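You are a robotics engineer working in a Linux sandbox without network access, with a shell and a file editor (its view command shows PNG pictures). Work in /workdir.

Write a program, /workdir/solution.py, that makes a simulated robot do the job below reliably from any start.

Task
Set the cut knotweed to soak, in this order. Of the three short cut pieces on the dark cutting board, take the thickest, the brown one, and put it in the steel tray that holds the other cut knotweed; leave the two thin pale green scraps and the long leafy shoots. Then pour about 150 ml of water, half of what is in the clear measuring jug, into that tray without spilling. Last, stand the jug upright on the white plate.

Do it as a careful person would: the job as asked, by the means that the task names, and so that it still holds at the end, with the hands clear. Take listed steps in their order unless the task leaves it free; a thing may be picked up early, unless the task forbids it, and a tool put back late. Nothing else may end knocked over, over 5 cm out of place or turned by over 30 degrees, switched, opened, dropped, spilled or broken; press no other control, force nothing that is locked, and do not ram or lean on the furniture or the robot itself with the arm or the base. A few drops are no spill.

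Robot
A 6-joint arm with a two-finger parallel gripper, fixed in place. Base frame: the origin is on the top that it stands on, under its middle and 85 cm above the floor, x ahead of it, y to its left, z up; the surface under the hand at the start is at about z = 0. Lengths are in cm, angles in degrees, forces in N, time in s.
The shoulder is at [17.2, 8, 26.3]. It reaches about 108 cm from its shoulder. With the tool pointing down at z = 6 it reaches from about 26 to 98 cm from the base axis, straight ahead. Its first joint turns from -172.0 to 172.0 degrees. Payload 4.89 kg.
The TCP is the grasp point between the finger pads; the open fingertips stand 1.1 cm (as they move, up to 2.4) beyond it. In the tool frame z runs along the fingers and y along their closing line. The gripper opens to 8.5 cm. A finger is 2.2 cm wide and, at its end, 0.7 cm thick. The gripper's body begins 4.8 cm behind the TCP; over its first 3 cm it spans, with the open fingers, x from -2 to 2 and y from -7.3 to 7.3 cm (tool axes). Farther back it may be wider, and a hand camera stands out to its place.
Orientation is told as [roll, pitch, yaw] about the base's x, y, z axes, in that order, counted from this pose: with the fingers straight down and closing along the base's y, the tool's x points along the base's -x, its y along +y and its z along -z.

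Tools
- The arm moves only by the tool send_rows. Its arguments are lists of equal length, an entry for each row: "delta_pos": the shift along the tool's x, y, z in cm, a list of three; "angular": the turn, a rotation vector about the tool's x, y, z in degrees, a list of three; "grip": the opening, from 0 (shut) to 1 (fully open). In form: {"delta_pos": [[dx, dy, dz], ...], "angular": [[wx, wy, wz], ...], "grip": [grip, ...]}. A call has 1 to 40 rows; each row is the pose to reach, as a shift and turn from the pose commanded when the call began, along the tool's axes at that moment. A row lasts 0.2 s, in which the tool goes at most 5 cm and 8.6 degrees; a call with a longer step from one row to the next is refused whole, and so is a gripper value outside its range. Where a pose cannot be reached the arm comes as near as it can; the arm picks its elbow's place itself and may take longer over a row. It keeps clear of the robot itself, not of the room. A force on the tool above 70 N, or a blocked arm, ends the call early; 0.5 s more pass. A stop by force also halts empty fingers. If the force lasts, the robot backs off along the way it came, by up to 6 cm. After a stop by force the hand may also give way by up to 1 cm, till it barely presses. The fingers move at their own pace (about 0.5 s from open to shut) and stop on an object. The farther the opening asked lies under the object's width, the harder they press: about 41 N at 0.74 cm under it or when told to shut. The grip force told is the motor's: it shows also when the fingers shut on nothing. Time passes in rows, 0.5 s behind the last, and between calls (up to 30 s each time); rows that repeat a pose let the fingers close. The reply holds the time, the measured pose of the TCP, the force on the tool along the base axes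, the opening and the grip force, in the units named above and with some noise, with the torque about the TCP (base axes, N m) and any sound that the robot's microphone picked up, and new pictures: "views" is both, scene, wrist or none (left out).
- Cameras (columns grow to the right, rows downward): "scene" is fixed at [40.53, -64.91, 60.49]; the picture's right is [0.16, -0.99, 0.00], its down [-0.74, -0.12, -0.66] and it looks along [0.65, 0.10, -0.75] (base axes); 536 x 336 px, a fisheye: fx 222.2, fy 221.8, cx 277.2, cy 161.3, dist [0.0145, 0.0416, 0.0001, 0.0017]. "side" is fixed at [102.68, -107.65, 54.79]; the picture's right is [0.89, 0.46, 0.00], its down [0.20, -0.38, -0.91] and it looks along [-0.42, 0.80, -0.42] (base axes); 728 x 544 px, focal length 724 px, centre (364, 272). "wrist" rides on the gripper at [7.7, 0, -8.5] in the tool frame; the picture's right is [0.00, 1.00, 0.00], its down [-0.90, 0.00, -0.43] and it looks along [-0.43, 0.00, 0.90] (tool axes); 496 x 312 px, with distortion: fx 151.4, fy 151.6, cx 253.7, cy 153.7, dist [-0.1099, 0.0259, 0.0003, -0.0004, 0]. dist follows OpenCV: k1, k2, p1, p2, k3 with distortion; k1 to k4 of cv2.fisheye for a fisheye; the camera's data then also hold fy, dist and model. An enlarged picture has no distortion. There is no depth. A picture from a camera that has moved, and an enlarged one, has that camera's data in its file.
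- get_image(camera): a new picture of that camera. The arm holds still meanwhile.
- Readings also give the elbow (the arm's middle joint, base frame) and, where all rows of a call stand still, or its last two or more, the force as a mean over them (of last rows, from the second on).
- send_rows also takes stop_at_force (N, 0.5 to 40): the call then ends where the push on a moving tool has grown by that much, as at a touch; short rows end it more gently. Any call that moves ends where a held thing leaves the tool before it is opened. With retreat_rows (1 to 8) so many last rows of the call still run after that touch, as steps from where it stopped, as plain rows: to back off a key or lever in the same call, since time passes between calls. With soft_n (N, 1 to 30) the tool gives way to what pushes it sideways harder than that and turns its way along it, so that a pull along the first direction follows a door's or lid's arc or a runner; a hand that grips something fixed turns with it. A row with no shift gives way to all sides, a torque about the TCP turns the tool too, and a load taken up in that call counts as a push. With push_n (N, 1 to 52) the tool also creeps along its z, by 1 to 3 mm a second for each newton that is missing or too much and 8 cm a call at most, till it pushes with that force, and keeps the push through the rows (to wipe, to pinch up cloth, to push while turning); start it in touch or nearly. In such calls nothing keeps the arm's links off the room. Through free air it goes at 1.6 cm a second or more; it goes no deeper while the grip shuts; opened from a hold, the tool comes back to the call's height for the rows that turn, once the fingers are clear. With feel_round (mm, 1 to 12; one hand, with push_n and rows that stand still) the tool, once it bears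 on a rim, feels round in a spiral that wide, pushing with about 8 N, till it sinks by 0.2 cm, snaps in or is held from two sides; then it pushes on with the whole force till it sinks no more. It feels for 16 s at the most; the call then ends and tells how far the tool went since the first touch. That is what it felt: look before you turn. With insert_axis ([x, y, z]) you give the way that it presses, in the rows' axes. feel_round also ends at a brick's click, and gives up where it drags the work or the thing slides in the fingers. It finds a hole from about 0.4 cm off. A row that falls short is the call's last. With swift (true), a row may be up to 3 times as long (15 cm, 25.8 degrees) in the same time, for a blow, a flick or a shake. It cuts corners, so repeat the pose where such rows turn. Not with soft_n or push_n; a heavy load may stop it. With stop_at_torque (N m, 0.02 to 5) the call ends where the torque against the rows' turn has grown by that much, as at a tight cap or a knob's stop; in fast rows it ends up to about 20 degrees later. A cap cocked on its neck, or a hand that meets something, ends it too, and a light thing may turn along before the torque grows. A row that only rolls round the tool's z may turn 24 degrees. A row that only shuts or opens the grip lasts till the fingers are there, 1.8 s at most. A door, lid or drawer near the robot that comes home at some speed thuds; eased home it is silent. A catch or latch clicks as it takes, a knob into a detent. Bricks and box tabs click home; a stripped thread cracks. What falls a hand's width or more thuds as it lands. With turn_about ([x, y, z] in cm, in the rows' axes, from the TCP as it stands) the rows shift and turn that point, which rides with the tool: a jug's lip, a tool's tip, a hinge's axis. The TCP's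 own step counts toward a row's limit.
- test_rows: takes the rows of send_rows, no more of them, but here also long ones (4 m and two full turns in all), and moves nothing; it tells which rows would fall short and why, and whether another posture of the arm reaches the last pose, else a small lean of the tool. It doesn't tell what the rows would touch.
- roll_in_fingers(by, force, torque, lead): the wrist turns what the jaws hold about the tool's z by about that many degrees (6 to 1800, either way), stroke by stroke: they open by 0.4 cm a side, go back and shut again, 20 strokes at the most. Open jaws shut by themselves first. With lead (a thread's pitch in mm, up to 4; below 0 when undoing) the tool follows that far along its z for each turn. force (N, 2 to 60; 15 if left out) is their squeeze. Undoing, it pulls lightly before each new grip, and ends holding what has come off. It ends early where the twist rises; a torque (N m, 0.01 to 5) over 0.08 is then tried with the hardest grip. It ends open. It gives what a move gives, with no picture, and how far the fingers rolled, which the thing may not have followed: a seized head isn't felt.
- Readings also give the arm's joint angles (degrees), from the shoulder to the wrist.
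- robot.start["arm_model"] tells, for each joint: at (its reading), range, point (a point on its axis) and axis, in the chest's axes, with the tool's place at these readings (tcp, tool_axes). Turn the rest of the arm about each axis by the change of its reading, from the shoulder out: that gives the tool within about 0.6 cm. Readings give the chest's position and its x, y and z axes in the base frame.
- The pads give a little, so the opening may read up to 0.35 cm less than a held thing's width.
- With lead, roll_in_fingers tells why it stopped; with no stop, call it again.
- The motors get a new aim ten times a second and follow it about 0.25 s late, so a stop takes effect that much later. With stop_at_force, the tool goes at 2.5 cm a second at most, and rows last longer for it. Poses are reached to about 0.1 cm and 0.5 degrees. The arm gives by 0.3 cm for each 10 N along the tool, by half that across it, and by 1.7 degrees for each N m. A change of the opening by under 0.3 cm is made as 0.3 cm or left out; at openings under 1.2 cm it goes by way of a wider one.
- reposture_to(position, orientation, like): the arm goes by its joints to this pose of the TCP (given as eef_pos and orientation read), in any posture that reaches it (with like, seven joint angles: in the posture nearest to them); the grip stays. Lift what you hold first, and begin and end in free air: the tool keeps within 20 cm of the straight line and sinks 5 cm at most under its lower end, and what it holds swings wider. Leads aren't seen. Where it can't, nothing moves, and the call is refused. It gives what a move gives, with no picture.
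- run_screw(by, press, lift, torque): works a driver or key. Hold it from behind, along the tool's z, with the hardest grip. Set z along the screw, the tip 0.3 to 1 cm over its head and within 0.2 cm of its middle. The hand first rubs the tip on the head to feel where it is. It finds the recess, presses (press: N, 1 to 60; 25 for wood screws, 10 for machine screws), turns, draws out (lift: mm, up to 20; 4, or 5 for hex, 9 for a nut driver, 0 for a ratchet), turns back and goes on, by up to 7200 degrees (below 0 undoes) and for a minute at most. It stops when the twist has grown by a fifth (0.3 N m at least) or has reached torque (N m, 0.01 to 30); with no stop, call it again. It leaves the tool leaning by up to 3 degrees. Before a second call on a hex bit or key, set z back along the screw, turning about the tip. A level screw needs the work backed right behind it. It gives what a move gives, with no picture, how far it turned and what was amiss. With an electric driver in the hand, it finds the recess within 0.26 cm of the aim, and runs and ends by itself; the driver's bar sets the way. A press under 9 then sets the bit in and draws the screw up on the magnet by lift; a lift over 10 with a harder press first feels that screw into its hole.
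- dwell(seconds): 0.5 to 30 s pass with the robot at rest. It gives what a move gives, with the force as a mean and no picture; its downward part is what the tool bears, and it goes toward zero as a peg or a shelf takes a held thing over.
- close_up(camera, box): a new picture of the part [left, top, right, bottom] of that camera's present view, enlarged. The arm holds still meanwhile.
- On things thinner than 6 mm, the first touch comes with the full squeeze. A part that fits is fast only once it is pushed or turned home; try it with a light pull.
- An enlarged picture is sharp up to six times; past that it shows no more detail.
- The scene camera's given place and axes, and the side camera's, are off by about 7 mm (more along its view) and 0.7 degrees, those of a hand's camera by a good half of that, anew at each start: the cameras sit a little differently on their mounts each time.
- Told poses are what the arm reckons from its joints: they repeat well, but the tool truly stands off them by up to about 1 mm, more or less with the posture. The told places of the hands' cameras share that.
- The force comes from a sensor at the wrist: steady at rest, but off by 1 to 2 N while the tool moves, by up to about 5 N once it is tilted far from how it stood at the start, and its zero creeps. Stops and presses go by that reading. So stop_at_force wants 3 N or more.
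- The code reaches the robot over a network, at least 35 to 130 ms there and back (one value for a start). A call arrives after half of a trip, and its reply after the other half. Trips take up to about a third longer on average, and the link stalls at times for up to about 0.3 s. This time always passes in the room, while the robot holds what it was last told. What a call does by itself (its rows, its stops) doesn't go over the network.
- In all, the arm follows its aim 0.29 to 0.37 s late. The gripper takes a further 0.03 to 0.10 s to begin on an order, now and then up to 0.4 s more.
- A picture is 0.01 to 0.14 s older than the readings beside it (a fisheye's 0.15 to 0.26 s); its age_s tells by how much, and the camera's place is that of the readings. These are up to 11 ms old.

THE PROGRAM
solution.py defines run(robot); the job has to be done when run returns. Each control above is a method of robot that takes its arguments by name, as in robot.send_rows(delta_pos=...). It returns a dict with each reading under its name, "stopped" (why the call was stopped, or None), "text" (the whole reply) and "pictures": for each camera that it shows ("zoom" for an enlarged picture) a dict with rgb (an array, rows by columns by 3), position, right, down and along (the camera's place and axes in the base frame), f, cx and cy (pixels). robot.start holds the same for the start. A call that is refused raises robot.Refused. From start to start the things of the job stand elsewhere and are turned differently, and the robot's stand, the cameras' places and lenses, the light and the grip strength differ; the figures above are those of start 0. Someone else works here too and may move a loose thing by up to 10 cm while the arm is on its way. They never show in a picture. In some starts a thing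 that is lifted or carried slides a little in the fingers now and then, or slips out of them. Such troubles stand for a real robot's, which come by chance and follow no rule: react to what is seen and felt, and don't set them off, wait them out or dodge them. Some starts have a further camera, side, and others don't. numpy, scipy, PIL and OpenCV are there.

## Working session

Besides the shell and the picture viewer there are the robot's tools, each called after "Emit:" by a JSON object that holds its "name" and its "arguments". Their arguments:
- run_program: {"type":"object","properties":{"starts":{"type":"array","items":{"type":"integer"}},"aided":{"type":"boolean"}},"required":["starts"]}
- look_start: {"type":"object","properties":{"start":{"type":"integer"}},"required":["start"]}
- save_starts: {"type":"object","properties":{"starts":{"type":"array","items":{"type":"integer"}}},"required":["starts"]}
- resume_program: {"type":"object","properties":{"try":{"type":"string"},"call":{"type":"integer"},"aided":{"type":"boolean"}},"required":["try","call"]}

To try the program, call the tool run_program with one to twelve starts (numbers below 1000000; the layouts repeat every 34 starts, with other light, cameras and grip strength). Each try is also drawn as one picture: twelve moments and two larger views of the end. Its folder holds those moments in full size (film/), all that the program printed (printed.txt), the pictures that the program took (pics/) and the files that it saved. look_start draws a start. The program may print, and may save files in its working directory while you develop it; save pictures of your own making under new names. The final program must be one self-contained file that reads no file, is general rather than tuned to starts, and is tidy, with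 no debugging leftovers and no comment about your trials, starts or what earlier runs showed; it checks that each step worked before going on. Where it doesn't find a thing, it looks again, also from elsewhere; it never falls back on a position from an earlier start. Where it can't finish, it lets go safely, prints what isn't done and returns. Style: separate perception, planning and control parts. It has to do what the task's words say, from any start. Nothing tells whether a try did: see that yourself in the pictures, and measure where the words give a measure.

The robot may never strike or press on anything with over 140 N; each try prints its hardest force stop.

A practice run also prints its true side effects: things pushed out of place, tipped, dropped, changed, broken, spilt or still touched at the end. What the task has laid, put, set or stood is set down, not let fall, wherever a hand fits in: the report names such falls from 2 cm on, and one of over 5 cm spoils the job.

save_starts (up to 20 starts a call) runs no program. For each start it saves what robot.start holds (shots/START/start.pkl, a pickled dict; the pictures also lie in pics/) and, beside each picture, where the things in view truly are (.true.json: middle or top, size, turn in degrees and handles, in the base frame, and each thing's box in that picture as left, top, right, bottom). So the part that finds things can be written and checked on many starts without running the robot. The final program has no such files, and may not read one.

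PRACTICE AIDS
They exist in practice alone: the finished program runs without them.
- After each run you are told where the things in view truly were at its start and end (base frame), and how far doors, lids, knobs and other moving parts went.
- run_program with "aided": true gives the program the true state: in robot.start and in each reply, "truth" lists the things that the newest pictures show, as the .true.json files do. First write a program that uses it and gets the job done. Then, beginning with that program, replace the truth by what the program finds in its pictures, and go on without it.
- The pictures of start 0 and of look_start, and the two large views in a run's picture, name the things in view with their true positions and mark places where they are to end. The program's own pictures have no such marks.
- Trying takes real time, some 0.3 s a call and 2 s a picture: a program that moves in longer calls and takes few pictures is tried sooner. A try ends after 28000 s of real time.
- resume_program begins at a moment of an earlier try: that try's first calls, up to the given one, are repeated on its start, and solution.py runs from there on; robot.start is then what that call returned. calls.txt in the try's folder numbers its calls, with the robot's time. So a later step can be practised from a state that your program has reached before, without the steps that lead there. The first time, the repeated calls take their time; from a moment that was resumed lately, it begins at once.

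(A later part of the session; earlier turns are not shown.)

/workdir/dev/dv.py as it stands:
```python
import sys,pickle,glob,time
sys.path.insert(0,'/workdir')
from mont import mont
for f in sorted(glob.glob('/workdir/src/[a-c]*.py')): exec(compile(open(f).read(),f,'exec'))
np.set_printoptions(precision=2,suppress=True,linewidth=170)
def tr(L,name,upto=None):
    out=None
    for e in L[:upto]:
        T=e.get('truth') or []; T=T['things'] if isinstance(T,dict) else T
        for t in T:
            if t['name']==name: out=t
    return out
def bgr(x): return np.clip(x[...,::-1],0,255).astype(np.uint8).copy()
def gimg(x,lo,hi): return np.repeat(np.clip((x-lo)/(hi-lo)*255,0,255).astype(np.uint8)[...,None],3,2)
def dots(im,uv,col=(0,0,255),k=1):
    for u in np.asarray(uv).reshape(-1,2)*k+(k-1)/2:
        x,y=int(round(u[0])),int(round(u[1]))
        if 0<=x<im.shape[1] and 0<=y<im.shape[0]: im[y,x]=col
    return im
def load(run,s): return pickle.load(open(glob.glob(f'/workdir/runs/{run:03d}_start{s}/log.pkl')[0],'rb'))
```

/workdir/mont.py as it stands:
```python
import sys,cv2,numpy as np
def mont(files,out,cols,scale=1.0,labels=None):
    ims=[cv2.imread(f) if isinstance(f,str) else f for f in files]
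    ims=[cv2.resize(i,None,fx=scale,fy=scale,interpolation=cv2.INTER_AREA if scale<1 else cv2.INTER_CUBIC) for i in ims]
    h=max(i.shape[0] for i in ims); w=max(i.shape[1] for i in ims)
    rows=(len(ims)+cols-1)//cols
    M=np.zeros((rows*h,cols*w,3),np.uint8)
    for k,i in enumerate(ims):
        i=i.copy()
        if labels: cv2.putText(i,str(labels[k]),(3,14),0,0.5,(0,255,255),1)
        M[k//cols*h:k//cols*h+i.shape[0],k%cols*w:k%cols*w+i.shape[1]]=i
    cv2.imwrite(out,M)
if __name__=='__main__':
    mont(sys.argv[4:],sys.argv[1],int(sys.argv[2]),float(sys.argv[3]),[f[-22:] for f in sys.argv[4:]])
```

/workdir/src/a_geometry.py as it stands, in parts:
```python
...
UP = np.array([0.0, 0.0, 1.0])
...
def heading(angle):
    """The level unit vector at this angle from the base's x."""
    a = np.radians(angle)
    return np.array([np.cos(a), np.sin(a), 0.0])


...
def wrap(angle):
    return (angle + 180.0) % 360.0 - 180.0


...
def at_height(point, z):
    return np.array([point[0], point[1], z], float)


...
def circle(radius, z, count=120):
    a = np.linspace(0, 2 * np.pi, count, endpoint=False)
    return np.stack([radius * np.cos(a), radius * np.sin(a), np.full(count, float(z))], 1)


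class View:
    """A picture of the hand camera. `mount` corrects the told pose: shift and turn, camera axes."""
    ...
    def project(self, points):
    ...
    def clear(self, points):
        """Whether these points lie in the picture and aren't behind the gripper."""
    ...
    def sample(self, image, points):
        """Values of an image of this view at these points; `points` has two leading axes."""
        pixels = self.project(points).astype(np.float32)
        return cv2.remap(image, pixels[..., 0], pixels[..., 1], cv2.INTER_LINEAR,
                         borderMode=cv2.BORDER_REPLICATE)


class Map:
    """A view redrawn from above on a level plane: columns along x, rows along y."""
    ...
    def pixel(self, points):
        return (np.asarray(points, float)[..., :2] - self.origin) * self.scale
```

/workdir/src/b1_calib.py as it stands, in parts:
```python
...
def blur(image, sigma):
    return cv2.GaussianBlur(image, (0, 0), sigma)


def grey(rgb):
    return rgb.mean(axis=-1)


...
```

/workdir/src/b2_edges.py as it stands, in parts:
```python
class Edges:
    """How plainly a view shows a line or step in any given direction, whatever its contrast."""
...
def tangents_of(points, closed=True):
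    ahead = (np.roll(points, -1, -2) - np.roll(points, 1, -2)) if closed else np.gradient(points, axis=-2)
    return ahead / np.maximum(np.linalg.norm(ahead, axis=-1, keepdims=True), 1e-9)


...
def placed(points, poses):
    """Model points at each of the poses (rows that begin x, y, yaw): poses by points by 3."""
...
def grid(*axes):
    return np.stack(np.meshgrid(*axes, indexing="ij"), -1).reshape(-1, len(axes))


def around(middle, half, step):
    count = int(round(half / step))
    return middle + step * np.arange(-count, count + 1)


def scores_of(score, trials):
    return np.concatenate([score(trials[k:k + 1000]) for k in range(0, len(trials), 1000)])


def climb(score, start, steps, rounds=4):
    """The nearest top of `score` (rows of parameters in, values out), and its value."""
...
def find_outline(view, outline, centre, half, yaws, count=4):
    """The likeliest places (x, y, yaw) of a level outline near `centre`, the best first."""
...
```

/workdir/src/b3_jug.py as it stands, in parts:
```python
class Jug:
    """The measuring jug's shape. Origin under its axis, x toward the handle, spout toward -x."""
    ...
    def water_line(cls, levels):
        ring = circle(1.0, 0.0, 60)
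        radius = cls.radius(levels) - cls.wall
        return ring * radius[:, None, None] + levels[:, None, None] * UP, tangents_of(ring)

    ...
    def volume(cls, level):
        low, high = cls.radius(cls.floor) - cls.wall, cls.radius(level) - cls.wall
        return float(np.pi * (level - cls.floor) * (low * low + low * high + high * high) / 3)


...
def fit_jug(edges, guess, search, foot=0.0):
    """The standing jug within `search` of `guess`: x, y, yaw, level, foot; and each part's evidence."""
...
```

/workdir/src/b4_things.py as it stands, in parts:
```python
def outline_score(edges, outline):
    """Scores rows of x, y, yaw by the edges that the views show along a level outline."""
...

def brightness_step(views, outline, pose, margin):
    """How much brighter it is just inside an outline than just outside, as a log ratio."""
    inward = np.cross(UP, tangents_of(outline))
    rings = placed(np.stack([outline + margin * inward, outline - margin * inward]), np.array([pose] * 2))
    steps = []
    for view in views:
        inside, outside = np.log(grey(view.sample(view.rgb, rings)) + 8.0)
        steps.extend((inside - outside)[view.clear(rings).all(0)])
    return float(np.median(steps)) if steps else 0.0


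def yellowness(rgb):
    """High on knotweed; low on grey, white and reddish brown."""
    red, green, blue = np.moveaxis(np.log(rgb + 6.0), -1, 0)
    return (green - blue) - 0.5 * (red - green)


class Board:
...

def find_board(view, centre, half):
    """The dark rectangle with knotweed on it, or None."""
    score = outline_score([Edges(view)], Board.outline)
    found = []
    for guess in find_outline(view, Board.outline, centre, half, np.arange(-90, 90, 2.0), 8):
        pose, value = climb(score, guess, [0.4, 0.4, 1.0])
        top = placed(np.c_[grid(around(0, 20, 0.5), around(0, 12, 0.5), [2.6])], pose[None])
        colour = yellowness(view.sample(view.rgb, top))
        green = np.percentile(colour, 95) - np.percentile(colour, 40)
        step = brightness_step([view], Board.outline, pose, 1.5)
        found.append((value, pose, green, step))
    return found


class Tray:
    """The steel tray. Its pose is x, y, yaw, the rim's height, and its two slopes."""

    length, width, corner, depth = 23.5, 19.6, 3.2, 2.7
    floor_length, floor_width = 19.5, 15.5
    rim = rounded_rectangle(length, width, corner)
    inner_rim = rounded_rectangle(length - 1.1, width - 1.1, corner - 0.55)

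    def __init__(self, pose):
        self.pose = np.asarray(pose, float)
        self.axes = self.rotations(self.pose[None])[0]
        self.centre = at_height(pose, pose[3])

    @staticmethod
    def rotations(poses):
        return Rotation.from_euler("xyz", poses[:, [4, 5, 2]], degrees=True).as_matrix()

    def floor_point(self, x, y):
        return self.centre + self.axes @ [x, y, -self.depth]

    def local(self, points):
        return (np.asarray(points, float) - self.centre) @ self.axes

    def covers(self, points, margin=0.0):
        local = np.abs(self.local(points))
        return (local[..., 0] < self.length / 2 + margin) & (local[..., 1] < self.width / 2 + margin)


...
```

View /workdir/v/a.png

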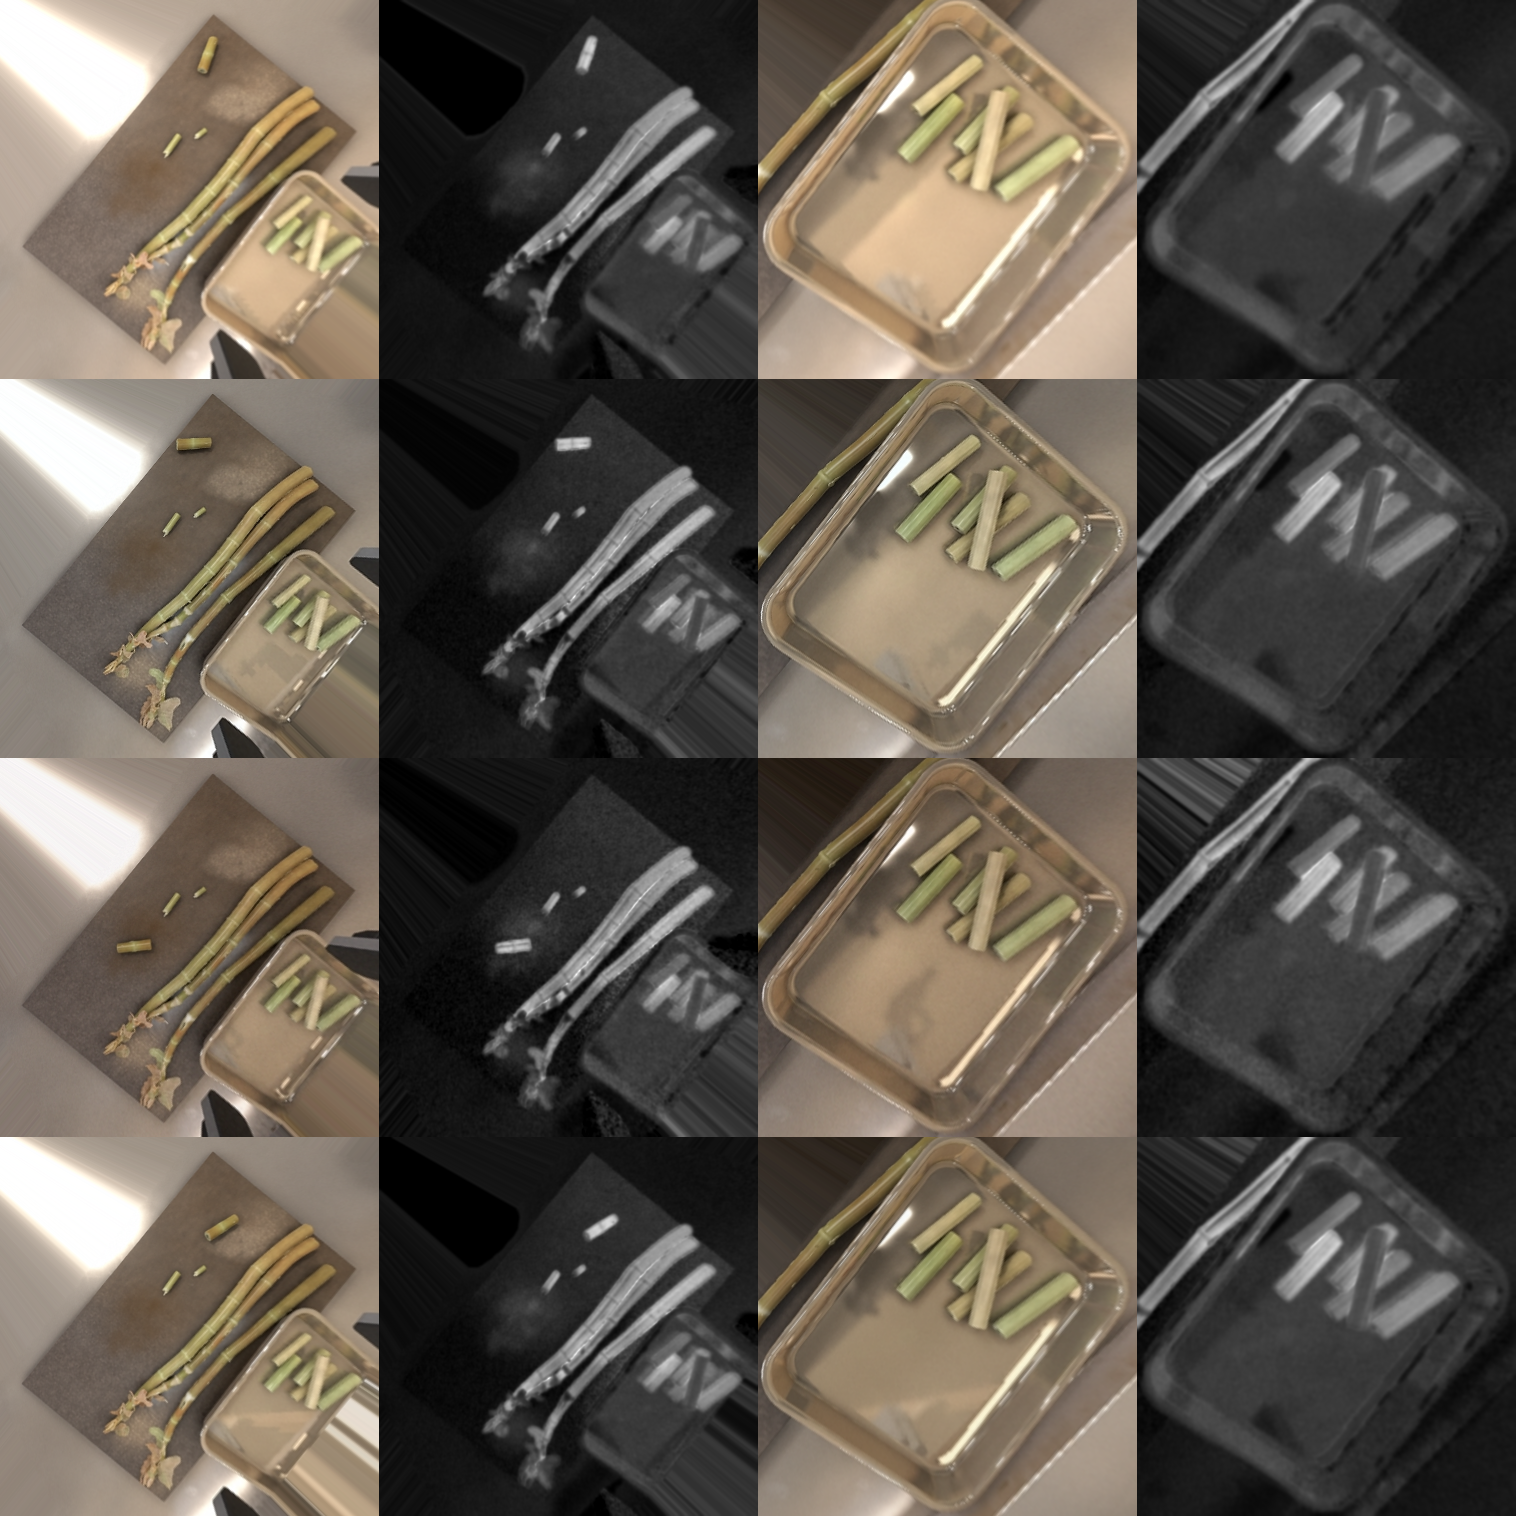

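```bash
cd /workdir; cat > /tmp/a.py <<'E'
exec(open('/workdir/dev/dv.py').read())
MM=pickle.load(open('/workdir/dev/mounts10.pkl','rb'))
ims=[]
for s in (34,35,39,41,43,44):
    L=load(10,s); E={e['name']:e for e in L}
    tray=np.array(tr(L,'steel tray')['centre']); board=tray+[-14.6,-11.2,0]
    c=board+28*heading(219)+25*heading(309)
    for n in('strip0','strip1'):
        m=Map(View(E[n]['pic'],MM[s]),c,45,4.3,3.5)
        l=np.log(blur(m.rgb,1)+6); b=l[...,2]*.5+l[...,1]*.5-l[...,0]
        ims+=[bgr(m.rgb),gimg(b-np.median(b[m.seen]),-.1,0.25)]
mont(ims,'/workdir/v/a.png',4,0.8)
E
python3 /tmp/a.py
```

```text
(no output)
```

View /workdir/v/a.png

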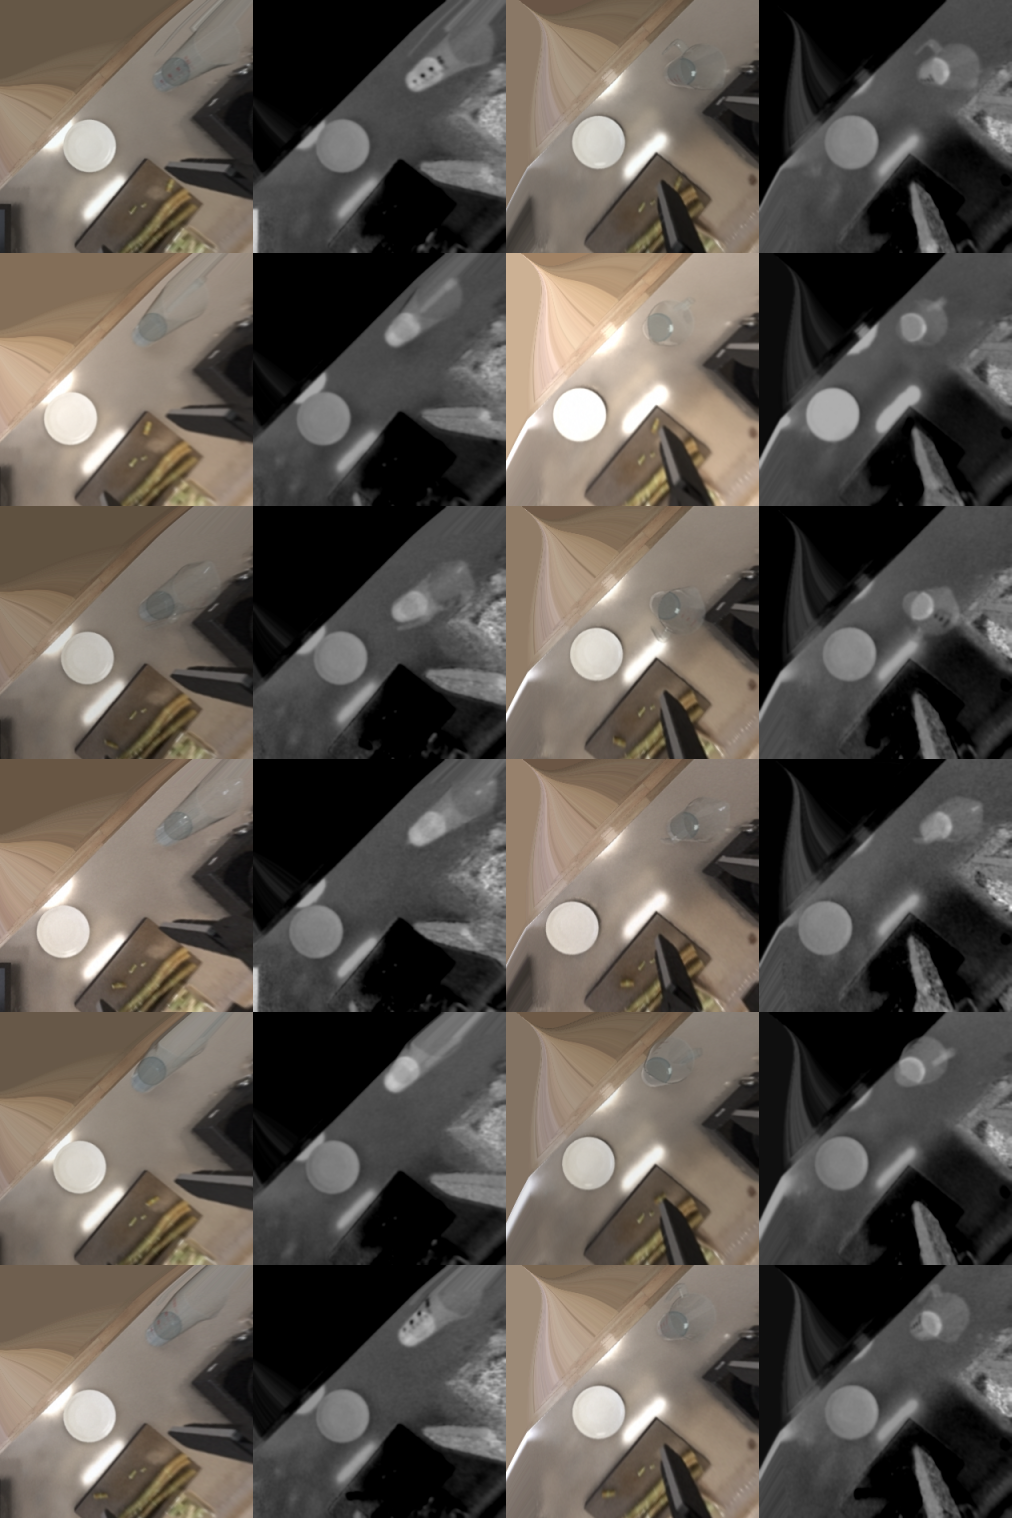

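```bash
cd /workdir; python3 - <<'E'
s=open('src/b4_things.py').read()
a=s.index('def brightness_step'); b=s.index('def yellowness')
s=s[:a]+'''def brighter_inside(views, outline, pose, margin):
    """From -1, darker just inside an outline than just outside all round, to 1, brighter."""
    inward = np.cross(UP, tangents_of(outline))
    rings = placed(np.stack([outline + margin * inward, outline - margin * inward]), np.array([pose] * 2))
    steps = []
    for view in views:
        inside, outside = np.log(grey(view.sample(view.rgb, rings)) + 8.0)
        steps.append(np.tanh((inside - outside) / 0.1) * view.clear(rings).all(0))
    return float(np.mean(steps))


'''+s[b:]
a=s.index('def find_board'); b=s.index('class Tray')
s=s[:a]+'''def find_board(views, centre, half):
    """The dark rectangle with knotweed on it, or None."""
    score = outline_score([Edges(view) for view in views], Board.outline)
    face = grid(around(0, 20, 0.5), around(0, 12, 0.5), [Board.top + 0.7])
    best, best_value = None, 0.55
    for guess in find_outline(views[0], Board.outline, centre, half, np.arange(-90, 90, 2.0), 8):
        pose, value = climb(score, guess, [0.4, 0.4, 1.0])
        value -= 0.4 * brighter_inside(views, Board.outline, pose, 1.5)
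        colour = yellowness(views[0].sample(views[0].rgb, placed(face, pose[None])))
        if value > best_value and np.percentile(colour, 95) - np.median(colour) > 0.1:
            best, best_value = Board(pose), value
    global DBG; DBG=best_value
    return best


'''+s[b:]
s+='''

class Plate:
    radius, rim_height, floor = 9.93, 1.95, 0.65
    outline = circle(radius, rim_height)


def find_plate(views, centre, half):
    """The middle of the white disc that all the views show at one place, or None."""
    score = outline_score([Edges(view) for view in views], Plate.outline)
    best, best_value = None, 0.0
    for view in views:
        for guess in find_outline(view, Plate.outline, centre, half, [0.0], 5):
            pose, value = climb(score, guess, [0.4, 0.4, 0.0])
            value += 0.3 * brighter_inside(views, Plate.outline, pose, 1.0)
            if value > best_value:
                best, best_value = at_height(pose, 0.0), value
    global DBG; DBG=best_value
    return best


def ring_mean(image, seen, inner, outer):
    """The mean of what is seen between two radii (pixels) around each pixel, and the share seen."""
    steps = np.arange(-int(outer), int(outer) + 1)
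    radius = np.hypot(*np.meshgrid(steps, steps))
    kernel = ((radius >= inner) & (radius <= outer)).astype(np.float32)
    share, total = (cv2.filter2D(part.astype(np.float32), -1, kernel / kernel.sum(),
                                 borderType=cv2.BORDER_CONSTANT) for part in (seen, image * seen))
    return total / np.maximum(share, 1e-3), share


def spot_water(views, centre, half, count=3):
    """Places where the views agree on a blue-grey disc of the jug's size, the plainest first."""
    contrasts, shares = [], []
    for view in views:
        plane = Map(view, centre, half, 3.5, 2.0)
        red, green, blue = np.moveaxis(np.log(blur(plane.rgb, 0.7) + 6.0), -1, 0)
        tint, light = 0.5 * (green + blue) - red, grey(plane.rgb)
        usual = np.median(light[plane.seen])
        tint = np.clip(tint - np.median(tint[plane.seen]), -0.02, 0.25)
        lit = (light > 0.4 * usual) & (light < 1.25 * usual)
        disc, share = ring_mean(tint * lit, plane.seen, 0.0, 4.5 * plane.scale)
        ring, _ = ring_mean(tint, plane.seen, 6.5 * plane.scale, 10.0 * plane.scale)
        contrasts.append(np.where(share > 0.6, disc - ring, np.inf))
        shares.append(share > 0.6)
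    contrast = np.min(contrasts, 0) * np.where(np.sum(shares, 0) > 1, 1.0, 0.5)
    contrast[~np.any(shares, 0)] = 0.0
    rows, cols = np.nonzero((contrast == ndimage.maximum_filter(contrast, 21)) & (contrast > 0.02))
    order = np.argsort(-contrast[rows, cols])[:count]
    global DBG; DBG=contrast[rows, cols][order]
    return [at_height(plane.points[rows[k], cols[k]], 0.0) for k in order]


class Piece:
    """The thick cut piece: its middle, and the direction of its length."""

    length, thickness = 4.9, 1.42

    def __init__(self, centre, yaw):
        self.centre, self.yaw = np.asarray(centre, float), float(yaw)


def piece_score(plane, plant):
    """Scores rows of x, y, yaw by how well a bar of the piece's size fits a map of plant colour."""
    half_length, half_width = Piece.length / 2, Piece.thickness / 2
    along, across = np.linspace(-1, 1, 13) * (half_length - 0.15), np.linspace(-1, 1, 5) * (half_width - 0.12)
    parts = [grid(along, across, [0.0])]
    parts += [grid([side * (half_length + 0.25), side * (half_length + 0.6)], across, [0.0]) for side in (1, -1)]
    parts += [grid(along, [side * (half_width + 0.22), side * (half_width + 0.45)], [0.0]) for side in (1, -1)]

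    def score(trials):
        pixels = [plane.pixel(placed(part, trials)).astype(np.float32) for part in parts]
        bar, *around_it = (cv2.remap(plant, p[..., 0], p[..., 1], cv2.INTER_LINEAR).mean(1) for p in pixels)
        ends, sides = np.sort(around_it[:2], 0), np.sort(around_it[2:], 0)
        return bar - 0.6 * ends[1] - 0.3 * ends[0] - 0.25 * sides[1] - 0.5 * sides[0]
    return score


def find_piece(view, centre, half, z, allowed):
    """The thick piece lying at height z, among the places that `allowed` accepts, or None."""
    plane = Map(view, centre, half, z, 8.0)
    colour = yellowness(blur(plane.rgb, 0.8))
    usable = plane.seen & allowed(plane.points)
    if usable.sum() < 100:
        return None
    plant = np.clip((colour - np.median(colour[usable]) - 0.05) / 0.27, 0, 1) * plane.seen
    score = piece_score(plane, plant.astype(np.float32))
    spots = plane.points[::2, ::2][(usable & (blur(plant, 2.0) > 0.55))[::2, ::2]]
    if not len(spots):
        return None
    yaws = np.arange(0, 180, 10.0)
    trials = np.c_[np.repeat(spots[:, :2], len(yaws), 0), np.tile(yaws, len(spots))]
    values = scores_of(score, trials)
    pose, value = climb(score, trials[np.argmax(values)], [0.1, 0.1, 3.0])
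    global DBG; DBG=value, values[np.hypot(*(trials[:,:2]-pose[:2]).T)>3].max(initial=0)
    return Piece(at_height(pose, z), pose[2]) if value > 0.55 else None
'''
open('src/b4_things.py','w').write(s)
E
cat > dev/t_find.py <<'E'
exec(open('/workdir/dev/dv.py').read())
MM=pickle.load(open('/workdir/dev/mounts10.pkl','rb'))
for s in range(34,46):
    L=load(10,s); E={e['name']:e for e in L}; V=lambda n:View(E[n]['pic'],MM[s])
    tray=np.array(tr(L,'steel tray')['centre']); board=tray+[-14.6,-11.2,0]
    t0=time.time()
    b=find_board([View(E['over']['pic'])],62*heading(-15),50); o=f'{s} board {(b.centre-board)[:2]} {DBG:.2f}'
    b=find_board([V('cal0'),V('cal4'),V('over')],b.centre,32); o+=f' {(b.centre-board)[:2]} {b.yaw:.1f} {DBG:.2f}'
    T=Tray([*tray[:2],-52.4,4,-7.6,-1])
    t=tr(L,'knotweed piece')
    for n in('cal0','cal4'):
        p=find_piece(V(n),b.centre,30,2.6,lambda P:(b.outside(P)<3)&~T.covers(P,0.5))
        o+=f' piece {(p.centre-t["centre"])[:2]} {wrap(2*(p.yaw-t["yaw"]))/2:.0f} {np.array(DBG)}' if p else f' none {DBG}'
    print(o)
    c=board+28*heading(219)+20*heading(309); t=tr(L,'side plate')
    p=find_plate([V('strip0'),V('strip1')],c,50); o=f'    plate {(p-t["centre"])[:2]} {DBG:.2f}'
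    p=find_plate([V('plate')],p,22); o+=f' {(p-t["centre"])[:2]} {DBG:.2f}'
    t=tr(L,'measuring jug'); ax=at_height(t['centre'],0)-1.35*heading(t['yaw'])
    w=spot_water([V('strip0'),V('strip1')],c,55); o+=f' water {(w[0]-ax)[:2]} {DBG}'
    j,ev=fit_jug([Edges(V('jug%d'%i)) for i in range(3)],w[0],3.0)
    print(o,'jug',j[:4]-[*ax[:2],t['yaw'],0],round(Jug.volume(j[3])),np.array(list(ev.values())),round(time.time()-t0,1))
E
python3 dev/t_find.py
```

```text
34 board [-0.91 -0.6 ] 0.79 [0.04 0.2 ] -50.6 0.78 piece [0.1  0.07] -3 [0.76 0.42] piece [ 0.04 -0.01] -0 [0.7  0.46]
    plate [-0.07  0.19] 1.09 [0.03 0.14] 0.96 water [1.36 0.  ] [0.07 0.06] jug [0.09 0.21 0.75 4.34] 303 [0.62 0.56 0.45 0.47 0.48 0.16] 2.3
35 board [ 0.14 -0.4 ] 0.87 [0.04 0.  ] -50.5 0.81 piece [ 0.12 -0.18] -1 [0.71 0.41] piece [ 0.12 -0.35] -1 [0.6  0.47]
    plate [-0.02 -0.01] 1.07 [ 0.03 -0.06] 0.87 water [ 1.06 -0.13] [0.07 0.06] jug [-0.07 -0.03 -0.38  4.4 ] 307 [0.64 0.53 0.46 0.41 0.4  0.11] 2.2
36 board [-0.11  0.  ] 0.88 [-0.16  0.1 ] -50.6 0.80 piece [-0.1   0.03] 0 [0.85 0.4 ] piece [-0.08 -0.11] 4 [0.67 0.46]
    plate [-0.17  0.04] 1.11 [-0.12  0.04] 0.96 water [-76.34  57.4 ] [0.07 0.07 0.03] jug [-79.34  54.4  -50.     1.  ] 44 [0. 0. 0. 0. 0. 0.] 2.2
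37 board [-0.11 -0.45] 0.81 [-0.06  0.05] -50.8 0.77 piece [-0.1  -0.05] -0 [0.88 0.4 ] piece [-0.11  0.03] 1 [0.81 0.43]
    plate [-0.07 -0.01] 1.13 [-0.07 -0.01] 0.99 water [-0.07  0.48] [0.09 0.07] jug [-0.14  0.11  1.    4.47] 313 [0.41 0.81 0.79 0.44 0.58 0.12] 2.3
38 board [-1.01 -1.  ] 0.86 [-0.06  0.  ] -50.4 0.78 piece [-0.   -0.16] 0 [0.83 0.4 ] piece [ 0.11 -0.05] -2 [0.73 0.45]
    plate [-0.12 -0.06] 1.11 [-0.12 -0.06] 1.01 water [0.15 0.27] [0.07 0.06] jug [-0.19  0.04 -0.25  4.37] 305 [0.66 0.56 0.46 0.42 0.43 0.13] 2.3
39 board [-0.61 -0.85] 0.82 [ 0.09 -0.1 ] -50.5 0.78 piece [-0.06 -0.23] -0 [0.9  0.41] piece [-0.14 -0.21] -1 [0.78 0.46]
    plate [-0.02 -0.21] 1.10 [-0.02 -0.21] 0.92 water [ 1.47 -0.28] [0.08 0.07] jug [ 0.13 -0.24  0.62  4.37] 305 [0.6  0.48 0.39 0.48 0.56 0.19] 2.3
40 board [0.89 0.1 ] 0.70 [-0.06  0.  ] -50.6 0.72 piece [ 0.21 -0.08] -1 [0.7  0.41] piece [0.01 0.03] 0 [0.67 0.43]
    plate [-0.17  0.04] 1.06 [-0.07 -0.01] 0.98 water [ 1.03 -0.86] [0.08 0.05] jug [-0.27  0.04 -1.25  4.57] 321 [0.42 0.75 0.71 0.43 0.61 0.19] 2.1
41 board [ 0.09 -0.25] 0.68 [-0.01  0.15] -50.8 0.83 piece [-0.05  0.1 ] -2 [0.8 0.4] piece [-0.08  0.17] 0 [0.81 0.44]
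    plate [-0.07  0.09] 1.09 [0.03 0.04] 0.97 water [1.42 0.11] [0.08 0.06] jug [0.12 0.08 0.62 4.34] 303 [0.6  0.52 0.39 0.43 0.53 0.13] 2.1
42 board [0.84 0.1 ] 0.79 [0.04 0.1 ] -50.5 0.76 piece [ 0.01 -0.07] 0 [0.81 0.41] piece [-0.04 -0.22] -1 [0.74 0.47]
    plate [-0.02 -0.01] 1.12 [ 0.03 -0.01] 1.01 water [ 1.4 -0.3] [0.07 0.05] jug [ 0.13 -0.06  0.38  4.34] 303 [0.63 0.5  0.38 0.48 0.57 0.14] 2.0
43 board [-0.96 -0.4 ] 0.78 [-0.06  0.05] -50.5 0.80 piece [ 0.11 -0.15] 0 [0.79 0.4 ] piece [ 0.11 -0.11] -0 [0.74 0.47]
    plate [-0.07  0.04] 1.09 [-0.07  0.09] 0.87 water [ 0.3 -1.3] [0.08 0.05 0.03] jug [-0.14 -0.   -0.12  4.4 ] 307 [0.62 0.64 0.55 0.39 0.35 0.07] 2.0
44 board [0.14 0.1 ] 0.87 [-0.06  0.1 ] -50.4 0.80 piece [-0.19  0.03] 1 [0.83 0.41] piece [-0.    0.04] 2 [0.78 0.45]
    plate [-0.12  0.09] 1.11 [-0.07  0.14] 0.99 water [-67.52  63.13] [0.08 0.07] jug [-70.52  60.13 -75.     1.  ] 44 [0. 0. 0. 0. 0. 0.] 1.8
45 board [0.34 0.15] 0.85 [ 0.19 -0.05] -50.5 0.79 piece [ 0.15 -0.03] 0 [0.88 0.4 ] piece [0.04 0.02] 1 [0.8  0.47]
    plate [ 0.18 -0.11] 1.11 [ 0.13 -0.06] 0.93 water [1.71 0.92] [0.07 0.07] jug [ 0.04  0.06 -0.62  4.41] 308 [0.63 0.5  0.36 0.43 0.36 0.12] 2.0
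```

```bash
cd /workdir; cat > /tmp/a.py <<'E'
exec(open('/workdir/dev/dv.py').read())
ims=[]
for s in (37,40,41):
    L=load(10,s); ims+=[bgr(e['pic']['rgb'])[:,80:420] for e in L if e['name'] in('jug0','jug1','jug2')]
mont(ims,'/workdir/v/a.png',3,1.2)
E
python3 /tmp/a.py
```

```text
(no output)
```

View /workdir/v/a.png

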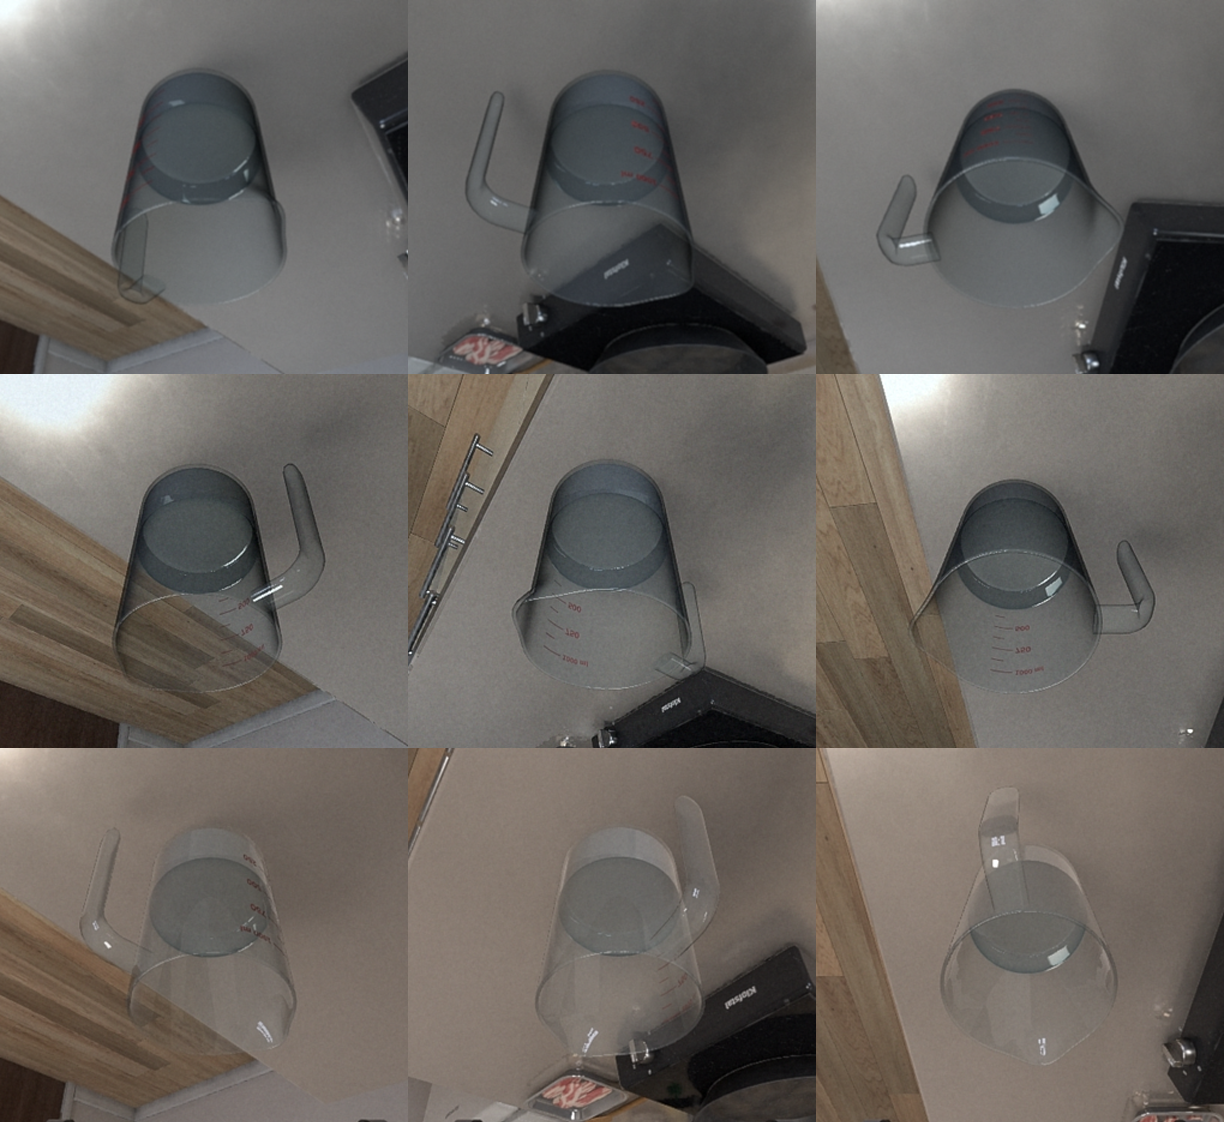

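```bash
cd /workdir; cat > /tmp/a.py <<'E'
exec(open('/workdir/dev/dv.py').read())
MM=pickle.load(open('/workdir/dev/mounts10.pkl','rb'))
ims=[]
for s in (37,40,41,35):
    L=load(10,s); E={e['name']:e for e in L}; V=lambda n:View(E[n]['pic'],MM[s])
    t=tr(L,'measuring jug'); ax=at_height(t['centre'],0)-1.35*heading(t['yaw'])
    ed=[Edges(V('jug%d'%i)) for i in range(3)]
    j,ev=fit_jug(ed,ax,3.0)
    lv=np.arange(3.0,6,0.03); pts,tg=Jug.water_line(lv); pts=pts+[j[0],j[1],0]
    o=[]
    for e in ed:
        d=e.view.position-[j[0],j[1],0]; c=circle(1,0,60)@(d/np.hypot(*d[:2]))
        A=e.along(pts,np.broadcast_to(tg,pts.shape))
        for m in(c>0.6,c<-0.6):
            a=A[:,m].mean(1); o+=[lv[a.argmax()],a.max()]
    print(s,j[3],np.array(o))
    if s!=35:
      for e in ed[1:]:
        im=cv2.resize(bgr(e.view.rgb*1.5),None,fx=3,fy=3,interpolation=cv2.INTER_CUBIC)
        u=e.view.project(Jug.water_line(j[3:4])[0][0]+[j[0],j[1],0]); dots(im,u,k=3); dots(im,u+[.33,0],k=3);dots(im,u+[0,.33],k=3)
        c=(u.mean(0)*3).astype(int); ims.append(im[c[1]-220:c[1]+200,c[0]-220:c[0]+220])
mont(ims,'/workdir/v/a.png',3,1)
E
python3 /tmp/a.py
```

```text
37 4.47 [4.83 0.44 4.38 0.67 4.47 0.43 4.41 0.58 4.74 0.45 4.53 0.77]
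40 4.5600000000000005 [4.86 0.37 4.5  0.75 4.65 0.39 4.47 0.6  4.86 0.43 4.56 0.72]
41 4.340000000000001 [4.29 0.81 4.32 0.66 4.32 0.77 4.35 0.48 4.38 0.6  4.35 0.67]
35 4.38 [4.23 0.69 4.41 0.72 4.35 0.84 4.44 0.56 4.32 0.8  4.44 0.73]
```

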